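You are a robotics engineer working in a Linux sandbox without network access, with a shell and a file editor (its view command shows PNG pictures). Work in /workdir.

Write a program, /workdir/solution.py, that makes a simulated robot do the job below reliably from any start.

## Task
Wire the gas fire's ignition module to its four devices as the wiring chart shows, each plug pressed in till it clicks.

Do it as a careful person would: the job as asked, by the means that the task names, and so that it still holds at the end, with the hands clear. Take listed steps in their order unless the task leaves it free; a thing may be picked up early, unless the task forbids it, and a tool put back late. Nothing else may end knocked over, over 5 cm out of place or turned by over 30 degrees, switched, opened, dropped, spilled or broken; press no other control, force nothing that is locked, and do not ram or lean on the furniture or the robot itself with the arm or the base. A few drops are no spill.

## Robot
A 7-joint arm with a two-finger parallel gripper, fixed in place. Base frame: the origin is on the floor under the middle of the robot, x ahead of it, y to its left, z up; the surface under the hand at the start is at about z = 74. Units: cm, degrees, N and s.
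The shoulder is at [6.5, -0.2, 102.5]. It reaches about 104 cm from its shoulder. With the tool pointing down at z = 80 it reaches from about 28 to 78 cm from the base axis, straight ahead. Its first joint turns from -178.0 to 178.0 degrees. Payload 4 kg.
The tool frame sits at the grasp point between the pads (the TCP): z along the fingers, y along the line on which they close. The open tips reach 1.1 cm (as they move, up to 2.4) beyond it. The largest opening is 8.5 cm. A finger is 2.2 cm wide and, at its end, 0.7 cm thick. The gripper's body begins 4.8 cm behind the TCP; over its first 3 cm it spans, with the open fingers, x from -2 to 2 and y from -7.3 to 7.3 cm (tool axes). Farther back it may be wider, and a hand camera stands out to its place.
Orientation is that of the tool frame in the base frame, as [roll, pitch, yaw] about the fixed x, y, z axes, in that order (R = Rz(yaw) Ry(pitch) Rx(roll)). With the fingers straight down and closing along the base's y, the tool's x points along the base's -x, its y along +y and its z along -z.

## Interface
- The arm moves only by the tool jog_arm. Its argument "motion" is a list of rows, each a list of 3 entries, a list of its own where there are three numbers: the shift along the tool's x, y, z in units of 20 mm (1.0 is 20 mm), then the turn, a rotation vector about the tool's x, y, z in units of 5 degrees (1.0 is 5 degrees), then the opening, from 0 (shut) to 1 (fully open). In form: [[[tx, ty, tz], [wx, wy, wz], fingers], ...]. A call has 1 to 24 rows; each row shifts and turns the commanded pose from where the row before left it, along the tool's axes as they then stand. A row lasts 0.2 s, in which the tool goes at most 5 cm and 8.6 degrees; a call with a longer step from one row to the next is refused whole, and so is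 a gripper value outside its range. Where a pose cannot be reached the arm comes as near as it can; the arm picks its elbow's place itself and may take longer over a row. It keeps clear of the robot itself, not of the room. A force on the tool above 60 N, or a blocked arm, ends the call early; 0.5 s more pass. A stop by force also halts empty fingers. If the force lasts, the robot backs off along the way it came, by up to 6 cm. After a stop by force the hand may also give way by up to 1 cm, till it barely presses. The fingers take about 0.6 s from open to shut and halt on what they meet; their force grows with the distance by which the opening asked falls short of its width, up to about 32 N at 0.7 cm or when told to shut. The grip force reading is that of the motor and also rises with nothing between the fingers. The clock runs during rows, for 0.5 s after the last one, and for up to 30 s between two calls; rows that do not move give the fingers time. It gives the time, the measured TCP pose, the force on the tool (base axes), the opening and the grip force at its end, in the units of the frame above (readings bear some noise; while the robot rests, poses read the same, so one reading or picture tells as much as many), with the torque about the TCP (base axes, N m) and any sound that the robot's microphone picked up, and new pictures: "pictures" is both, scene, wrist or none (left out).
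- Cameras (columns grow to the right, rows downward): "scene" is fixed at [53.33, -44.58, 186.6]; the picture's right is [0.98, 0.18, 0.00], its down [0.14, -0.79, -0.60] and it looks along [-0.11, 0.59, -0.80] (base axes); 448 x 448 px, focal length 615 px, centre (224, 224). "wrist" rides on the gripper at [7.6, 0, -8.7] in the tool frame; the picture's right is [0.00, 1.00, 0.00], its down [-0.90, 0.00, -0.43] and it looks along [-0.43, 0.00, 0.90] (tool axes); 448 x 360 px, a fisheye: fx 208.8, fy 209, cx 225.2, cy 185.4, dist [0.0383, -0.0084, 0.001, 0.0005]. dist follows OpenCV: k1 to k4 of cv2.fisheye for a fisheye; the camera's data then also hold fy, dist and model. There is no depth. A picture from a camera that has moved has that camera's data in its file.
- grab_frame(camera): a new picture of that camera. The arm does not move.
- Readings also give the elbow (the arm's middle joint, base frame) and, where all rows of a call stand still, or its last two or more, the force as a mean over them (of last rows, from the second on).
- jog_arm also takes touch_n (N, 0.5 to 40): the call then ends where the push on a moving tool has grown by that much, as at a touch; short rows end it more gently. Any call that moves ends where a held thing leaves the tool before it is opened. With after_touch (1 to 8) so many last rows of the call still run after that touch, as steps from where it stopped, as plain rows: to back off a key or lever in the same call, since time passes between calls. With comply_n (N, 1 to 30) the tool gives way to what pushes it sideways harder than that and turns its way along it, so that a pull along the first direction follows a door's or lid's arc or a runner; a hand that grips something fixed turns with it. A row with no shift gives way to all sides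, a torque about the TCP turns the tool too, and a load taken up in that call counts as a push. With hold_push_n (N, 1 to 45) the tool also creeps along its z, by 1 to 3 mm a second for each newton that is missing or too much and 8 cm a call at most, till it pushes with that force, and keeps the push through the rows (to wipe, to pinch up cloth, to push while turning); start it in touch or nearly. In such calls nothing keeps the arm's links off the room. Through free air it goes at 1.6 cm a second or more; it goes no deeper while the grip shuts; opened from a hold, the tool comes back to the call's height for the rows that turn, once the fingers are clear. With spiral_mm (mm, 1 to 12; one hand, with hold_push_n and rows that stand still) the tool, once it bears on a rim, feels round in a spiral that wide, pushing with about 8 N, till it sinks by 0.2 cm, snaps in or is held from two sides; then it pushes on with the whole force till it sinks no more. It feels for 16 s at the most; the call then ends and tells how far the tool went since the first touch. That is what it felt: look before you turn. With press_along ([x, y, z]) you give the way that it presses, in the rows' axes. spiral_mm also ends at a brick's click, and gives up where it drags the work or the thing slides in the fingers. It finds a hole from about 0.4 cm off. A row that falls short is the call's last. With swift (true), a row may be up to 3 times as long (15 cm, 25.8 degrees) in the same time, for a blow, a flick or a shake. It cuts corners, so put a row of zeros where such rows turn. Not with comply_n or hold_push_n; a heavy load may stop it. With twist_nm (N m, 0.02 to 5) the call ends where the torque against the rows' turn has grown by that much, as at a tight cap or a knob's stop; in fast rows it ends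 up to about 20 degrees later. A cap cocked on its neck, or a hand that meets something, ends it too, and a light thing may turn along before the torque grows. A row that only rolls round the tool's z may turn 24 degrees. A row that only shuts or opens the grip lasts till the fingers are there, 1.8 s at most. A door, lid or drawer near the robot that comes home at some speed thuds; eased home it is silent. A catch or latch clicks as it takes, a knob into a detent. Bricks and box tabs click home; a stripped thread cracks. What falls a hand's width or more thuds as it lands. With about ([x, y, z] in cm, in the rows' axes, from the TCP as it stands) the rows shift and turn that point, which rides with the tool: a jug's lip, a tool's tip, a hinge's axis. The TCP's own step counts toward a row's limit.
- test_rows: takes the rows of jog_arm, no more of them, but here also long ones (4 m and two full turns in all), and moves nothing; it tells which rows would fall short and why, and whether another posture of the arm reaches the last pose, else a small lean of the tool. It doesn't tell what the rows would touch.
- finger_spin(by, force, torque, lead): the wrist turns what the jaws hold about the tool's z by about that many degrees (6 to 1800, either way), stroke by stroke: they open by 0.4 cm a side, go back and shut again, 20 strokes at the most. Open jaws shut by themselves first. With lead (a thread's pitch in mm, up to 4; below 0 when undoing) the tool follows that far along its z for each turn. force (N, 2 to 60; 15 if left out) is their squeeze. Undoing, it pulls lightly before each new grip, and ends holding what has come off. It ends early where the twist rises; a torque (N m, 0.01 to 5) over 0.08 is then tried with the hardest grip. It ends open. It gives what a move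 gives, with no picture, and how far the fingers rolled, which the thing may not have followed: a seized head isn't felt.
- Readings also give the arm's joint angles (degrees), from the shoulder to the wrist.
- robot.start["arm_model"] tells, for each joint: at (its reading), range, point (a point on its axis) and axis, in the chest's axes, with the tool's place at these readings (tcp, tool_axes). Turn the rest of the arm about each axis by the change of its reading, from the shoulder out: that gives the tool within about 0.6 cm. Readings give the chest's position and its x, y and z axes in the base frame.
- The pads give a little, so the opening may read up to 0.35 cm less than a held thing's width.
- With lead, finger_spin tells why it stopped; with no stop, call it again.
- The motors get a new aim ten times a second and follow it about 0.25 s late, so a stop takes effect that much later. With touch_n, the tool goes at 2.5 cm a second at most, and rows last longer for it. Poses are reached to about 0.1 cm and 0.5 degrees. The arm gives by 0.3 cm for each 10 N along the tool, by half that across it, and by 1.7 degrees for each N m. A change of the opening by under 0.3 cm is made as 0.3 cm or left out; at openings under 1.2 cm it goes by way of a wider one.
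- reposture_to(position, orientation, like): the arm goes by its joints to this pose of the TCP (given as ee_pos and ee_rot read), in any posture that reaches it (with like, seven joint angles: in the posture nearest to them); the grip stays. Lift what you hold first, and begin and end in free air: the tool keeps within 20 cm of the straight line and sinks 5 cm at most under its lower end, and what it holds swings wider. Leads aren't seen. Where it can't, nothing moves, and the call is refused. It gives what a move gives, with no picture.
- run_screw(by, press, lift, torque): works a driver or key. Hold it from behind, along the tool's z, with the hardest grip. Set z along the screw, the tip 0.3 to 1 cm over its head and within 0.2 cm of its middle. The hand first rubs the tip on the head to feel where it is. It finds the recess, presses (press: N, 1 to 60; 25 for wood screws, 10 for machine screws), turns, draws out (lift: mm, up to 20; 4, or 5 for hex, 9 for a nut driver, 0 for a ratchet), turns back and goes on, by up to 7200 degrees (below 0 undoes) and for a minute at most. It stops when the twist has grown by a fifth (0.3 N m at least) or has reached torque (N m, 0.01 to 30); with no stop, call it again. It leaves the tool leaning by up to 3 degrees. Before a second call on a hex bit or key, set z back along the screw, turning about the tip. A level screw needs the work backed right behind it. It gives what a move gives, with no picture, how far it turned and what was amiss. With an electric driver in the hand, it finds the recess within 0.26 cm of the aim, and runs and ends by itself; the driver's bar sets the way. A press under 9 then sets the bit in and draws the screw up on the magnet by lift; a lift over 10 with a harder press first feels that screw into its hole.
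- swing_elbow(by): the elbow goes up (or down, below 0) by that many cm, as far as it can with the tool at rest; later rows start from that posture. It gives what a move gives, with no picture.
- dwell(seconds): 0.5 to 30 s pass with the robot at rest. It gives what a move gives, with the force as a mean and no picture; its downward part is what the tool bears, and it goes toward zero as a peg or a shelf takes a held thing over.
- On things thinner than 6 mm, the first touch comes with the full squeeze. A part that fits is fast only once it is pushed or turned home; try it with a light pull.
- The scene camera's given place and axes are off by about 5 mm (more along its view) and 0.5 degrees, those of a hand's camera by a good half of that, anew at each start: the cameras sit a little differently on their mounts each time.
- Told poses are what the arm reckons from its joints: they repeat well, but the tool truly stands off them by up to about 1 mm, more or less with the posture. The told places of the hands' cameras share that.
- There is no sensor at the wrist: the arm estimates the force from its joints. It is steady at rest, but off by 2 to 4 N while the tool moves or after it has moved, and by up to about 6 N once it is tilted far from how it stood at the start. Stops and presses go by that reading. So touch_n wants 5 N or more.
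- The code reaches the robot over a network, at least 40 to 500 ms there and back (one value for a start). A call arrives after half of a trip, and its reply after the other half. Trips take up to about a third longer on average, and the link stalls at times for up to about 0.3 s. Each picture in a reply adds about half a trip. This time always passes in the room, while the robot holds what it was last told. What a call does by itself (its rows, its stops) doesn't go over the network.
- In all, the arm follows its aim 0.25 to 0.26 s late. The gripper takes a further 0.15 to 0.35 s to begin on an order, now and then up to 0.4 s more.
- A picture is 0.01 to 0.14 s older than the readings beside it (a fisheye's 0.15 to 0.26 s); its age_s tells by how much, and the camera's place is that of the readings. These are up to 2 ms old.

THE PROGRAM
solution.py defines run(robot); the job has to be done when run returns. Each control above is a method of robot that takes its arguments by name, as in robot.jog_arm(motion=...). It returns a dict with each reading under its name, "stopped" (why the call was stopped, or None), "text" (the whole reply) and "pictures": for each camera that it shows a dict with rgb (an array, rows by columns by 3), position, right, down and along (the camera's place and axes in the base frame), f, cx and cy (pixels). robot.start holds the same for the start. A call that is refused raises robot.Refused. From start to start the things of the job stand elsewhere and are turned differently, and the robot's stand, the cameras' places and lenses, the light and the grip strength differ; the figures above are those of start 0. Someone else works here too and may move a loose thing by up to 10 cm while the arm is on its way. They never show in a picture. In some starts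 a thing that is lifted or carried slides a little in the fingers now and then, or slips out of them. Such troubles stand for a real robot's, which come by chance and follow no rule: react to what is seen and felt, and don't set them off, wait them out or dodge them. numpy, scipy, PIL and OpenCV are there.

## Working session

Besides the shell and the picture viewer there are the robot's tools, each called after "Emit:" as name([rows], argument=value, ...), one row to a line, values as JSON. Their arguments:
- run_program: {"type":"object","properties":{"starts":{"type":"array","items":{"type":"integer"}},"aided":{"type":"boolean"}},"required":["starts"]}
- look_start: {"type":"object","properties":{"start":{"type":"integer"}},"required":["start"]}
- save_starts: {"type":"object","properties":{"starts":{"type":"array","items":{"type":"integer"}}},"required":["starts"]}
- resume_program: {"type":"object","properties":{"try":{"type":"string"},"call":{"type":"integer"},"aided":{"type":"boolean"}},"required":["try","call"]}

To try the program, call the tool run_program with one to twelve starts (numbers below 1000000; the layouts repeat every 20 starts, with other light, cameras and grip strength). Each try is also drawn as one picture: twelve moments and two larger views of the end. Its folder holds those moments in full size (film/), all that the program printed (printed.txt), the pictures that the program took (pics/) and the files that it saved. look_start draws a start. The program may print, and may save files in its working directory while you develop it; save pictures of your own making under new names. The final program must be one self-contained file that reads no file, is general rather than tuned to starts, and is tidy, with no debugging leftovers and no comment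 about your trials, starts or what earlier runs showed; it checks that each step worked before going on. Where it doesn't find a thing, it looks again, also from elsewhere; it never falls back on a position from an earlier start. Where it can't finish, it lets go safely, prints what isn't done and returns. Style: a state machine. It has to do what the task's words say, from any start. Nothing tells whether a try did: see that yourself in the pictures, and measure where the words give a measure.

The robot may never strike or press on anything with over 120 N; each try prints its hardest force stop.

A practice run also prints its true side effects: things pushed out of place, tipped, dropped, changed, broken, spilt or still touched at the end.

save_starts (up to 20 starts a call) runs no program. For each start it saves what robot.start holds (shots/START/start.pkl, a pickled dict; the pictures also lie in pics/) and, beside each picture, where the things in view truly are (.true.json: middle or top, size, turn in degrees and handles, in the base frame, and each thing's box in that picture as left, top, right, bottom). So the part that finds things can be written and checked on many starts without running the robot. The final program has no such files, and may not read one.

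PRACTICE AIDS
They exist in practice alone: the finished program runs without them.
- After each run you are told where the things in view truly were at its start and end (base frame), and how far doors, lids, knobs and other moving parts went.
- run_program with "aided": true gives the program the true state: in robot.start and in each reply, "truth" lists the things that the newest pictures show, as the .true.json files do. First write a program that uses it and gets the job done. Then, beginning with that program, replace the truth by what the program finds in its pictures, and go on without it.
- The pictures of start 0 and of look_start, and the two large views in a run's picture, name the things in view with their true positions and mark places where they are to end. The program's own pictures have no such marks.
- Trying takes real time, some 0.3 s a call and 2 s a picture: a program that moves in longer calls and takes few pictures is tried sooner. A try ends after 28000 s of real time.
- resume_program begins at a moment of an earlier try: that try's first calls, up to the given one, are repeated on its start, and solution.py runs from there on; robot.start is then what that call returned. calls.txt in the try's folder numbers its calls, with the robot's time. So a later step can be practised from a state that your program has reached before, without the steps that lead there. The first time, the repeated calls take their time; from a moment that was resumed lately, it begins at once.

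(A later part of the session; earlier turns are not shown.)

```bash
cd /workdir; cat src/c_arm.py src/d_plan.py
```

```text
# ---------------------------------------------------------------- the arm

class Arm:
    """Moves the tool through poses and keeps the latest readings."""

    def __init__(self, robot):
        self.robot = robot
        model = robot.start["arm_model"]
        self.shoulder = np.array([*model["point"][0][:2], model["point"][1][2]]) + robot.start["chest position"]
        self.opening = FULL_OPENING
        self.heard = ""
        self._read(robot.start, afresh=True)

    def _read(self, reply, afresh=False):
        """Takes in a reply. The hand's azimuth counts whole turns: afresh from the last joint, else from before."""
        self.reply = reply
        self.position = np.array(reply["ee_pos"], float)
        self.axes = Rotation.from_euler("xyz", reply["ee_rot"], degrees=True).as_matrix()
        self.width = reply["gripper_width"]
        self.force = np.array(reply.get("mean force", reply["contact_force"]), float)
        self.joints = np.array(reply["joint angles"], float)
        self.heard += " ".join(line for line in reply["text"].splitlines() if line.startswith("heard"))
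        if afresh:
            self.aim, self.azimuth = (self.position, self.axes), self.bearing(self.position) + self.joints[6]
        self.azimuth += wrap(heading(self.axes[:, 1]) + 90.0 - self.azimuth)

    def bearing(self, place):
        return heading(place - self.shoulder)

    def unwound(self, azimuth, place):
        """That azimuth, give or take whole turns, with the last joint nearest to its middle."""
        middle = self.bearing(place)
        return middle + wrap(azimuth - middle)

    @property
    def pose(self):
        fingers = self.axes[:, 2]
        return Pose(self.position, self.azimuth, np.degrees(np.arctan2(fingers @ level(self.azimuth), -fingers[2])))

    def slack(self, pose):
        """Degrees that the elbow and the wrist have left before their ends, the elbow near its top."""
        fingers = pose.axes[..., 2]
        wrist = pose.p - HAND_LENGTH * fingers - self.shoulder
        span = np.linalg.norm(wrist, axis=-1, keepdims=True)
        bend = np.degrees(np.arccos(np.clip(
            (span[..., 0] ** 2 - UPPER_ARM ** 2 - FOREARM ** 2) / (2 * UPPER_ARM * FOREARM), -1, 1)))
        line = wrist / span
        up = unit(UP - line * line[..., 2:])
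        ahead = (UPPER_ARM ** 2 - FOREARM ** 2 + span ** 2) / (2 * span)
        out = np.sqrt(np.maximum(UPPER_ARM ** 2 - ahead ** 2, 0))
        forearms = [unit(wrist - ahead * line - out * (up * np.cos(a) + np.cross(line, up) * np.sin(a)))
                    for a in (-0.5, 0.0, 0.5)]
        flex = np.degrees(np.arccos(np.clip(np.max([(f * fingers).sum(-1) for f in forearms], axis=0), -1, 1)))
        return np.minimum(np.minimum(145.0 - bend, bend - 12.0), 117.0 - flex)

    def _rows(self, poses, start, step, turn):
        (p, axes), last, rows = start, self.pose._replace(p=start[0]), []
        for pose in poses:
            swing = np.hypot(pose.azimuth - last.azimuth, pose.tilt - last.tilt)
            count = max(1, int(np.ceil(max(np.linalg.norm(pose.p - last.p) / step, swing / turn))))
            for k in range(1, count + 1):
                via = last.towards(pose, k / count)
                spin = np.degrees(Rotation.from_matrix(axes.T @ via.axes).as_rotvec())
                rows.append([(axes.T @ (via.p - p) / 2).tolist(), (spin / 5).tolist(),
                             self.opening / FULL_OPENING])
                p, axes = via.p, via.axes
            last = pose
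        return rows, (p, axes)

    def move(self, *poses, step=3.5, rest=0, picture="none", pressing=False, **options):
        """Goes through the poses and tells why it stopped early, if it did.

        It starts from where the tool is or, when pressing, from where it was last told to be."""
        rows, self.aim = self._rows(poses, self.aim if pressing else (self.position, self.axes), step, 7.0)
        rows += [[[0, 0, 0], [0, 0, 0], self.opening / FULL_OPENING]] * (rest if picture == "none" else max(rest, 2))
        size = int(np.ceil(len(rows) / np.ceil(len(rows) / 24)))
        for k in range(0, len(rows), size):
            self._read(self.robot.jog_arm(motion=rows[k:k + size], **options,
                                          pictures=picture if k + size >= len(rows) else "none"))
            if self.reply["stopped"]:
                self.aim = self.position, self.axes
                return self.reply["stopped"]
        return None

    def miss(self, pose):
        turn = np.degrees(Rotation.from_matrix(self.axes.T @ pose.axes).magnitude())
        return max(np.linalg.norm(self.position - pose.p), turn / 8)

    def go(self, *poses, within=0.6, **options):
        """Like move, but the last pose has to be reached."""
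        for attempt in range(3):
            stopped = self.move(*(poses if attempt == 0 else poses[-1:]), **options)
            if stopped:
                raise Setback(stopped)
            if self.miss(poses[-1]) < within:
                return
        if self.miss(poses[-1]) > 0.6:
            raise Setback("a pose is out of reach")

    def settle(self, pose, within):
        if self.miss(pose) > within:
            self.go(pose, within=within)

    def grip(self, opening, picture="none"):
        self.opening = float(np.clip(opening, 0, FULL_OPENING))
        return self.move(rest=3, pressing=True, picture=picture)

    def can_reach(self, *poses):
        rows, _ = self._rows(poses, (self.position, self.axes), 60.0, 60.0)
        return len(rows) <= 24 and "row" not in str(self.robot.test_rows(motion=rows).get("would fall short", ""))

    def tool_at(self, joints):
        """The TCP's place and orientation at these joint angles."""
        model = self.robot.start["arm_model"]
        p, axes = np.array(model["tcp"]), Rotation.from_matrix(np.transpose(model["tool_axes"]))
        for change, point, axis in list(zip(joints - model["at"], model["point"], model["axis"]))[::-1]:
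            spin = Rotation.from_rotvec(np.radians(change) * np.array(axis))
            p, axes = point + spin.apply(p - point), spin * axes
        return (p + self.robot.start["chest position"]).tolist(), axes.as_euler("xyz", degrees=True).tolist()

    def straighten(self):
        """Brings the elbow back to its top and unfolds the wrist; the tool has to point down, in free air.

        From a posture that is far off it goes in stages, for which the tool swings up and out."""
        if abs(self.joints[2]) < 35 and abs(self.joints[4]) < 60 and self.joints[5] > 0:
            return
        bearing, start = self.bearing(self.position), self.joints
        usual = np.array([bearing, 15.0, 0.0, 100.0, 0.0, 65.0, wrap(self.pose.azimuth - bearing)])
        end = (self.reply["ee_pos"], self.reply["ee_rot"]), usual
        stages = [(self.tool_at(joints), joints) for joints in np.linspace(start, usual, 5)[1:-1]]
        stages = [stage for stage in stages if stage[0][0][2] > self.position[2] - 3.0]
        for way in ([end], [*stages, end]):
            try:
                for (position, orientation), joints in way:
                    reply = self.robot.reposture_to(position=position, orientation=orientation, like=joints.tolist())
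                    self._read(reply, afresh=True)
                return
            except self.robot.Refused:
                continue


# ---------------------------------------------------------------- planning

Pick = namedtuple("Pick", "pose opening cost")
Seat = namedtuple("Seat", "place azimuth straight cost")
# flip: the hand takes the plug the other way round. aside: it only puts the plug down again.
Route = namedtuple("Route", "socket plug start flip aside seats cost")
Fetch = namedtuple("Fetch", "socket pick way cost")


class Grip(namedtuple("Grip", "centre angle")):
    """A plug in the jaws: its middle in the tool frame, and its angle from the fingers."""

    @property
    def axes(self):
        return plug_axes(0.0, self.angle - 90.0, 180.0)

    @property
    def tip(self):
        return self.centre + PIN_TIP * self.axes[:, 0]

    @property
    def reserve(self):
        """How far the plug's front stands out beyond the pads."""
        return (self.centre - [PAD_HALF, 0, PAD_TIP]) @ self.axes[:, 0] + BODY_HALF[0]

    def plug(self, colour, arm):
        return Plug(colour, arm.position + arm.axes @ self.centre, arm.axes @ self.axes, 0.0)

    def lying(self, place, azimuth):
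        return Pose.placing(self.centre, place, azimuth, 90.0 - self.angle)

    def standing(self, place, azimuth):
        return Pose.placing(self.tip, place, azimuth, -self.angle)


def lowest_corner(tilt):
    return np.array([-PAD_HALF * np.sign(tilt), 0.0, PAD_TIP])


def pad_pose(place, azimuth, tilt, lift=0.2):
    """The pads round a plug that lies flat at a place, their lowest corner lift over its underside.

    As the hand leans back, that corner stays where it is."""
    height = lift - BODY_HALF[2] + PAD_HALF * abs(np.sin(np.radians(tilt)))
    ahead = PAD_HALF * np.cos(np.radians(max(tilt, 0.0))) - 0.7
    return Pose.placing([0, 0, PAD_TIP], place + height * UP + ahead * level(azimuth), azimuth, tilt)


USUAL_GRIP = Grip(-pad_pose(np.zeros(3), 0.0, GRIP_TILT).p @ tool_axes(0.0, GRIP_TILT), 90.0 - GRIP_TILT)


class Scene:
    """What lies about, as one round of pictures shows it."""

    def __init__(self, views, board, filled, leans):
        self.views, self.board, self.leans = views, board, leans
        self.filled = {socket: colour for socket, colour in filled.items() if self.stands_in(socket, colour)}
        loose = [colour for colour in COLOURS if list(self.filled.values()).count(colour) < 2]
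        self.plugs = [plug for colour in loose for plug in find_plugs(views, board, colour, self.filled)]
        self.wired = {colour: self.trace(colour) for colour in COLOURS if colour in self.filled.values()}
        self._loops = {}
        for colour in COLOURS:
            points = np.vstack([[board.origin + 99 * UP], *(v for k, v in self.wired.items() if k != colour)])
            self._loops[colour] = cKDTree(points[points[:, 2] > board.origin[2] + 1.2])

    def stands_in(self, socket, colour):
        """Whether a plug of that colour stands in the socket."""
        points = self.board.socket(socket) + np.outer([0.7, 1.5, 2.3], UP)
        covers = [view.cover(colour, points, 0.35).mean() for view in self.views if view.shows(points).all()]
        return len(covers) < 2 or sorted(covers)[-2] > 0.25

    def trace(self, colour):
        """The course of a lead, from a plugged-in end if it has one; None if no end is seen."""
        ends = [(self.board.socket(k) + 4.0 * UP, UP) for k in self.filled if self.filled[k] == colour]
        ends += [(plug.along(SLEEVE_END), -plug.direction) for plug in self.plugs if plug.colour == colour]
        if len(ends) < 2:
            return trace_lead(self.views, self.board, colour, *ends[0])[0] if ends else None
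        forth, forth_score = trace_lead(self.views, self.board, colour, *ends[0], ends[1][0])
        back, back_score = trace_lead(self.views, self.board, colour, *ends[1], ends[0][0])
        return forth if forth_score > back_score else back[::-1]

    def untwisted(self, socket):
        """The lean at a socket that leaves its lead without twist: the mirror image of the other end's."""
        mate = next(sum(row) - socket for row in CHART_ROWS if socket in row)
        if mate in self.filled:
            return 2 * self.board.azimuth - self.leans[mate]
        return self.board.azimuth + 120.0 * np.sign(SOCKET_V[socket] - SOCKET_V[mate])

    def cable(self, points, colours=COLOURS):
        """How surely a lead passes through each point."""
        return np.max([agreed_cover(self.views, colour, points, 0.2)[0] for colour in colours], axis=0)

    def loop_gaps(self, pose, colour):
        """From each ball of the hand to the plugged-in leads of the other colours."""
        gaps = self._loops[colour].query(hand_centres(pose, LOADED_HAND), distance_upper_bound=10.0)[0]
        return np.minimum(gaps, 10.0) - LOADED_HAND[:, 3]

    def sweep(self, arm, way, colour, count=12):
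        """The least room and slack along a way, and how far the hand would drag another lead."""
        room = slack = np.inf
        caught = dragged = 0.0
        before = hand_centres(way[0], LOADED_HAND)
        for pose in (a.towards(b, (k + 1) / count) for a, b in zip(way, way[1:]) for k in range(count)):
            centres = hand_centres(pose, LOADED_HAND)
            room = np.minimum(room, self.board.hand_clearance(pose, self.filled, LOADED_HAND))
            slack = np.minimum(slack, arm.slack(pose))
            caught = np.maximum(caught, np.clip((0.5 - self.loop_gaps(pose, colour)) / 1.5, 0, 1) ** 2)
            dragged = dragged + caught * np.linalg.norm(centres - before, axis=-1)
            before = centres
        return room, slack, dragged.max(-1)

    def others(self, plug):
        return [other for other in self.plugs if np.linalg.norm(other.centre - plug.centre) > 0.8]

    def plug_gap(self, points, apart_from):
        """From points to the nearest other loose plug."""
        spines = [plug.along(np.linspace(-1.8, 1.8, 5)) for plug in self.others(apart_from)]
        if not spines:
            return np.full(points.shape[:-1], 99.0)
        return np.linalg.norm(points[..., None, :] - np.concatenate(spines), axis=-1).min(-1) - 0.75

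    def other_end(self, plug):
        """Where a plug's lead comes from, and whether it is plugged in there."""
        for socket, colour in self.filled.items():
            if colour == plug.colour:
                return self.board.socket(socket), True
        return next((other.centre for other in self.others(plug) if other.colour == plug.colour),
                    plug.along(-15.0)), False


def shunned(places, earlier, radius):
    """A cost for places near those at which earlier attempts failed."""
    return sum(2.5 * np.exp(-(np.linalg.norm(places - place, axis=-1) / radius) ** 2) for place in earlier)


def plan_picks(scene, arm, plug, openings=OPENINGS):
    """Ways to take a plug from above, the best first."""
    board, picks = scene.board, []
    table = board.origin[2]
    azimuth = arm.unwound(heading(plug.direction), plug.centre)
    spin = Rotation.from_rotvec(np.radians(plug.dip) * level(azimuth + 90.0))
    for tilt in (0.0, -12.0, 12.0, -25.0, 25.0, -40.0):
        if not -26 < tilt + plug.dip < GRIP_TILT + 3:
            continue
        for opening, slide, lift in grid(openings, [0.0, -0.5, -1.0], [0.22, 0.55]).reshape(-1, 3):
            flat = pad_pose(np.zeros(3), azimuth, tilt + plug.dip, lift)
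            pose = Pose(plug.along(slide) + spin.apply(flat.p), azimuth, tilt)
            pose = pose.shifted(max(table + 0.2 - pose.point(lowest_corner(tilt))[2], 0) * UP)
            across = np.linspace(0.85, opening / 2 + 0.75, 5)
            tips = pose.p + grid(np.linspace(-PAD_HALF, PAD_HALF, 5), np.r_[across, -across],
< truncated lines 292-325 >
...f towed(end, towards, length):
    """Where the loose end of a lead comes to lie when its other end is drawn to a place."""
    span = (end - towards) * [1, 1, 0]
    distance = np.linalg.norm(span, axis=-1, keepdims=True) + 1e-6
    return end - span * np.maximum(1 - length / distance, 0)


def plan_seats(scene, arm, plug, start, flip, socket, earlier):
    """Clear spots of the table, and headings, at which the hand can lean back; the best first.

    start is the pose in which the plug is taken, with the hand turned by flip from its heading.
    The plug must neither be turned nor be led round its other end so that the lead winds."""
    board = scene.board
    source, tethered = scene.other_end(plug)
    options = grid(np.arange(10.0, 28.1, 1.5), np.arange(-36.0, 36.1, 2.0), np.arange(0.0, 360.0, 15.0)).reshape(-1, 3)
    place = board.world(np.c_[options[:, :2], np.full(len(options), BODY_HALF[2])])
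    azimuth = arm.unwound(board.azimuth + options[:, 2], place)
    tilts = np.linspace(0.0 if flip else start.tilt + plug.dip, GRIP_TILT, 3)
    slack = np.min([arm.slack(pad_pose(place + lift * UP, azimuth, tilt)) for tilt in tilts for lift in (0, 6)], axis=0)
    moved, onward = (np.linalg.norm(place - other, axis=1) for other in (plug.centre, board.socket(socket)))
    wound = azimuth - arm.bearing(place)
    keep = (slack > 6) & (np.maximum(np.abs(wound), np.abs(wound + flip)) < 155) & ((moved < 12) | (onward < 27))
    if tethered:
        keep &= np.linalg.norm(place - 5.0 * level(azimuth) - source, axis=1) < TETHER - 2
    place, azimuth, slack, moved, onward = (values[keep] for values in (place, azimuth, slack, moved, onward))
    poses = [pad_pose(place, azimuth + flip, tilts[0]), *(pad_pose(place, azimuth, tilt) for tilt in tilts[1:])]
    room = np.min([board.hand_clearance(pose, scene.filled) for pose in poses], axis=0)
    loops = np.min([scene.loop_gaps(pose, plug.colour).min(1) for pose in poses], axis=0)
    foot = grid(np.arange(-3.6, 3.7, 0.6), np.arange(-1.8, 1.9, 0.6)).reshape(-1, 2)
    foot = (place[:, None] + foot[:, :1] * level(azimuth)[:, None]
            + foot[:, 1:] * level(azimuth + 90.0)[:, None] - 0.45 * UP)
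    own = (scene.cable(foot, [plug.colour]) > 0.35) & (np.linalg.norm(foot - plug.along(-1.5), axis=-1) > 6.0)
    clutter = (scene.cable(foot, [c for c in COLOURS if c != plug.colour]) > 0.35).sum(1) + 0.5 * own.sum(1)
    bend = wrap(start.azimuth - flip - heading(plug.centre - source))
    swing = wrap(heading(place - source) - heading(plug.centre - source))
    straight = start.azimuth - flip - bend + swing
    stranded = 0.0
    if not tethered:
        source = towed(source, place, LEAD_LENGTH + 2)
        stranded = np.maximum(5.5 - board.distance(towed(source, board.socket(socket), LEAD_LENGTH - 3)), 0)
    later_swing = wrap(heading(board.socket(socket) - source) - heading(place - source))
    at_socket = straight + later_swing
    leans, lean_cost = plan_leans(scene, arm, socket, plug.colour, USUAL_GRIP, at_socket)
    cost = (2.0 * np.minimum(clutter, 5) + 4 * np.maximum(1.5 - scene.plug_gap(foot, plug).min(1), 0)
            + 0.04 * moved + 0.08 * np.maximum(onward - 19, 0) + shunned(place, earlier, 4.0)
            + ((azimuth - straight - 0.7 * bend) / 50) ** 2 + (swing / 110) ** 2
            + (np.maximum(np.abs(swing + later_swing) - (100 if tethered else 70), 0) / 35) ** 2
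            + 0.3 * np.maximum(9 - np.linalg.norm(place - source, axis=1), 0)
            + 0.15 * np.maximum(20 - slack, 0) + np.maximum(2.0 - room, 0) + 1.5 * np.maximum(2.0 - loops, 0)
            + 0.2 * np.maximum(14 - board.local(place)[:, 0], 0) + 0.8 * stranded
            + (lean_cost + np.abs(leans - azimuth[:, None]) / 200).min(1))
    cost[room < 0.8] = np.inf
    return [Seat(place[k], azimuth[k] + flip, at_socket[k], cost[k])
            for k in np.argsort(cost)[:40] if np.isfinite(cost[k])]


def plan_routes(scene, arm, socket, colour, earlier):
    """Ways from the table to a socket, for each plug of its colour and each winding of the wrist.

    Where the wrist cannot turn as the lead needs it, the plug is first turned with the hand reversed."""
    for plug, flip in ((plug, flip) for plug in scene.plugs if plug.colour == colour for flip in (0, -180, 180)):
        picks = plan_picks(scene, arm, plug.reversed() if flip else plug)
        for turns in (-360.0, 0.0, 360.0) if picks else ():
            start = picks[0].pose._replace(azimuth=picks[0].pose.azimuth + turns)
            wound = start.azimuth - arm.bearing(start.p)
            if abs(wound) > 168 or (flip and abs(wound - flip) < 140):
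                continue
            seats = plan_seats(scene, arm, plug, start, flip, socket, earlier)
            if seats:
                far = np.linalg.norm(plug.centre - scene.board.socket(socket))
                cost = (picks[0].cost + seats[0].cost + max(abs(wound) - 150, 0) / 8 + 0.03 * far
                        + 2.0 * bool(flip) + shunned(start.point(CAMERA), earlier, 2.0))
                yield Route(socket, plug, start, flip, bool(flip), seats, cost)


def plan_clearings(scene, arm, socket, colour):
    """Ways to swing aside a loose plug whose lead lies over the half-wired lead of that colour."""
    board, under = scene.board, scene.wired[colour]
    for plug in (plug for plug in scene.plugs if plug.colour not in scene.wired):
        course = scene.trace(plug.colour)
        course = min(course, course[::-1], key=lambda points: np.linalg.norm(points[0] - plug.centre))
        course = np.vstack([plug.along(np.arange(2.0, -2.0, -1.0)), course])
        gaps = np.linalg.norm(course[:18, None, :2] - under[:, :2], axis=-1)
        k, j = np.unravel_index(gaps.argmin(), gaps.shape)
        lead = unbroken(scene.views, plug.colour, course, k) - unbroken(scene.views, colour, under, j)
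        if gaps[k, j] > 0.75 or lead < 0.15:
            continue
        flip = 180 * (plug.direction @ level(arm.bearing(plug.centre)) < 0)
        for pick in plan_picks(scene, arm, plug.reversed() if flip else plug)[:1]:
            shifts = grid(np.arange(-9.0, 9.1, 1.5), np.arange(-9.0, 9.1, 1.5), [0.0]).reshape(-1, 3)
            moved = course[:k + 6] + shifts[:, None] * np.linspace(1.0, 0.5, k + 6)[:, None]
            place = (plug.centre + shifts) * [1, 1, 0] + (board.origin[2] + BODY_HALF[2]) * UP
            swing = wrap(heading(place - course[k + 12]) - heading(plug.centre - course[k + 12]))
            poses = pad_pose(place, pick.pose.azimuth + swing, 0.0)
            staying = np.vstack([under, course[k + 18:]])
            gap = np.linalg.norm(moved[:, :, None, :2] - staying[:, :2], axis=-1).min((1, 2))
            gap = np.minimum(gap, scene.plug_gap(moved[:, :5], plug).min(1) + 1.0)
            cost = (np.linalg.norm(shifts, axis=1) / 6 + np.abs(swing) / 60 + np.maximum(4.0 - gap, 0)
                    + 0.3 * np.maximum(15 - board.local(place)[:, 0], 0))
            fits = (gap > 1.5) & (board.hand_clearance(poses, scene.filled) > 0.8) & (arm.slack(poses) > 6)
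            seats = [Seat(place[n], poses.azimuth[n], None, cost[n]) for n in np.argsort(cost) if fits[n]]
            if seats:
                yield Route(socket, plug, pick.pose, flip, True, seats[:40], pick.cost + seats[0].cost)


def plan_crossing(scene, arm, start, end, colour, least=3.0):
    """The two poses between which the hand crosses from start to end, over parts and leads."""
    heights = np.maximum(end.p[2] + np.array([0.0, 3.0, 6.5, 10.0, 14.0]) + least, start.p[2] + 1.0)
    way = [pose.shifted(np.outer(heights - pose.p[2], UP)) for pose in (start, end)]
    room, slack, dragged = scene.sweep(arm, way, colour, 24)
    cost = 0.08 * heights + 0.3 * dragged + 3 * np.maximum(1.5 - room, 0) + 0.3 * np.maximum(5 - slack, 0)
    return [pose._replace(p=pose.p[cost.argmin()]) for pose in way]


def plan_carries(scene, arm, route, grip, straight, earlier):
    """Ways on which the hand stands a plug up and brings it over its socket, the best first."""
    board, colour, now = scene.board, route.plug.colour, arm.pose
    place = board.socket(route.socket)
    leans, lean_cost = plan_leans(scene, arm, route.socket, colour, grip, straight)
    lean_cost += np.abs(leans - now.azimuth) / 200
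    entries = np.array([out * level(board.azimuth + side) + height * UP
                        for out, sides in ((0, (0,)), (7, (-70, -35, 0, 35, 70)), (13, (-35, 0, 35)))
                        for side in sides for height in (2.5, 5.5, 9.0, 12.5)])
    index, entry, lift = grid(np.argsort(lean_cost)[:10], np.arange(len(entries)), [4, 9, 14]).reshape(-1, 3).T
    lean, entry = leans[index], place + entries[entry]
    raised = (0.8 * now.point(grip.tip) + 0.2 * entry) * [1, 1, 0] + np.outer(board.origin[2] + lift, UP)
    way = [Pose.placing(grip.tip, tip, azimuth, np.full(len(lean), tilt)) for tip, azimuth, tilt in (
        (raised, 0.8 * now.azimuth + 0.2 * lean, 30.0), (entry, lean, -grip.angle),
        (place + 1.5 * UP, lean, -grip.angle))]
    lifted = now.shifted(3 * UP)
    room, slack, dragged = scene.sweep(arm, [lifted, *way], colour)
    length = sum(np.linalg.norm(b.p - a.p, axis=-1) for a, b in zip([lifted, *way], way))
    cost = (lean_cost[index] + 0.3 * dragged + 0.03 * length + 1.5 * np.maximum(1.5 - room, 0)
            + 0.3 * np.maximum(8 - slack, 0) + shunned(way[1].point(CAMERA), earlier, 4.0))
    source, tethered = scene.other_end(route.plug)
    for pose in (way[0], way[0].towards(way[1], 0.5), way[1]) if tethered else ():
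        sleeve = pose.point(grip.centre + SLEEVE_END * grip.axes[:, 0])
        cost += np.maximum(lead_needed(source, sleeve, -pose.axes @ grip.axes[:, 0]) - LEAD_LENGTH + 5, 0) ** 2 / 2
    cost[(room < 0.3) | (slack < 2)] = np.inf
    return [[lifted, *(Pose(*(field[k] for field in pose)) for pose in way)]
            for k in np.argsort(cost)[:120] if np.isfinite(cost[k])]


def lead_needed(socket, place, leaving):
    """The length of lead from the plug in a socket to a place which it leaves in some direction."""
    chord = place - socket - 4.0 * UP
    bends = np.arccos(np.clip([unit(chord)[..., 2], -(unit(chord) * leaving).sum(-1)], -1, 1))
    return np.linalg.norm(chord, axis=-1) + 2.5 * (bends - np.sin(bends)).sum(0)


def plan_landing(scene, arm, colour, root, pose, sense, back):
    """The way on which a lead, held back cm from its loose plug, is laid out on the table, and its cost.

    root is where the lead comes from; sense tells whether the hand, now at pose, faces the plug."""
    board, tail = scene.board, min(back + 2.5, 15.0)
    lift = min(back + 9.0, 19.0)
    span = np.sqrt(max((LEAD_LENGTH - back - 4) ** 2 - (lift - 7.5) ** 2, 100))
    sides = np.arange(-50.0, 51.0, 10.0)
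    azimuth = board.azimuth + sides

    def out(distance, height):
        return root * [1, 1, 0] + distance * level(azimuth) + (board.origin[2] + height) * UP

    facing = arm.unwound(azimuth + 90.0 * (1 - sense), out(15.0, 0.0))
    over, down = (Pose(place, facing, 0.0 * sides) for place in (
        out(min(span, 20 - 0.35 * tail), lift), out(min(span, max(20 - 0.8 * tail, 13)), 2.5 + 0.3 * tail)))
    strip = np.stack([out(distance, 0.2) for distance in np.arange(15.0, 24.0, 0.5)], 1)
    cost = (np.abs(sides) / 40 + np.abs(facing - pose.azimuth) / 90
            + (scene.cable(strip, [c for c in COLOURS if c != colour]) > 0.35).sum(1)
            + 3 * np.maximum(1.5 - board.hand_clearance(down, scene.filled, LOADED_HAND), 0)
            + np.maximum(1.0 - scene.loop_gaps(down, colour).min(1), 0)
            + 0.3 * np.maximum(25 - arm.slack(down._replace(p=out(22.0, 6.0))), 0)
            + 0.3 * np.maximum(8 - arm.slack(over), 0))
    over, down = (Pose(*(field[cost.argmin()] for field in poses)) for poses in (over, down))
    return [*plan_crossing(scene, arm, pose, over, colour, 0.0), down], cost.min()


def plan_stretching(scene, arm, socket, colour, pose, sense, back):
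    """Like plan_landing, for a lead with two loose plugs: it hangs till it has untwisted, and is laid out straight."""
    board, hanging = scene.board, LEAD_LENGTH + 6.0 - back
    side = np.sign(wrap(scene.untwisted(socket) - board.azimuth))
    onward = side * board.axes[1]
    offsets = grid(np.arange(-4.0, 4.1, 2.0), np.arange(-15.0, 15.1, 5.0), [0.0]).reshape(-1, 3)
    end = board.world([20.0, SOCKET_V[socket], 0.0] + offsets) - (back + 3.0) * onward
    facing = arm.unwound(heading(sense * onward), end)
    over, down = (Pose(place, facing, 0.0 * facing)
                  for place in (end - hanging * onward + (hanging + 3.0) * UP, end + 3.5 * UP))
    strip = end[:, None] + np.outer(np.arange(-hanging, back + 6.0, 0.5), onward) + 0.2 * UP
    cost = (LAST_RESORT + np.abs(offsets) @ [0.3, 0.1, 0] + np.abs(facing - pose.azimuth) / 180
            + 0.3 * (scene.cable(strip, [c for c in COLOURS if c != colour]) > 0.35).sum(1)
            + np.maximum(1.0 - scene.loop_gaps(down, colour).min(1), 0)
            + 0.5 * np.maximum(15 - np.minimum(arm.slack(over), arm.slack(down)), 0))
    over, down = (Pose(*(field[cost.argmin()] for field in poses)) for poses in (over, down))
    raised = pose.shifted((12.0 if board.local(pose.p)[0] < 24 else 5.0) * UP)
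    return [raised, *[over] * 10, down], cost.min()


def find_holds(scene, colour, courses):
    """Where a lead can be held: by its cable or, askew, by a loose plug that lies too near to something.

    Gives the place as if it were a plug, how far back from the loose end it is, and the openings that suit it."""
    for plug, skew in product(scene.plugs, (-60.0, -45.0, -30.0, 30.0, 45.0, 60.0)):
        if plug.colour == colour and abs(plug.dip) < 20:
            yield plug._replace(axes=plug_axes(heading(plug.direction) + skew, 0.0)), 0, [2.4 + abs(skew) / 25]
    for course, back in product(courses, range(2, 18, len(courses))):
        here, onward = course[-1 - back], unit(course[-back] - course[-2 - back])
        if scene.cable(here[None], [colour])[0] > 0.1:
            yield Plug(colour, here, plug_axes(heading(onward), -np.degrees(np.arcsin(onward[2]))), 1.0), back, OPENINGS


def plan_fetches(scene, arm, socket, colour, earlier):
    """Ways to take hold of a lead and lay a loose plug of it out on the clear table."""
    tethered = colour in scene.wired
    course = scene.wired[colour] if tethered else scene.trace(colour)
    if course is None:
        return
    for hold, back, openings in find_holds(scene, colour, [course] if tethered else [course, course[::-1]]):
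        for sense in (1, -1):
            for pick in plan_picks(scene, arm, hold if sense > 0 else hold.reversed(), openings)[:1]:
                way, cost = (plan_landing(scene, arm, colour, course[0], pick.pose, sense, back) if tethered else
                             plan_stretching(scene, arm, socket, colour, pick.pose, sense, back))
                yield Fetch(socket, pick, way, pick.cost + cost + 0.4 * back + shunned(pick.pose.p, earlier, 2.0))
```

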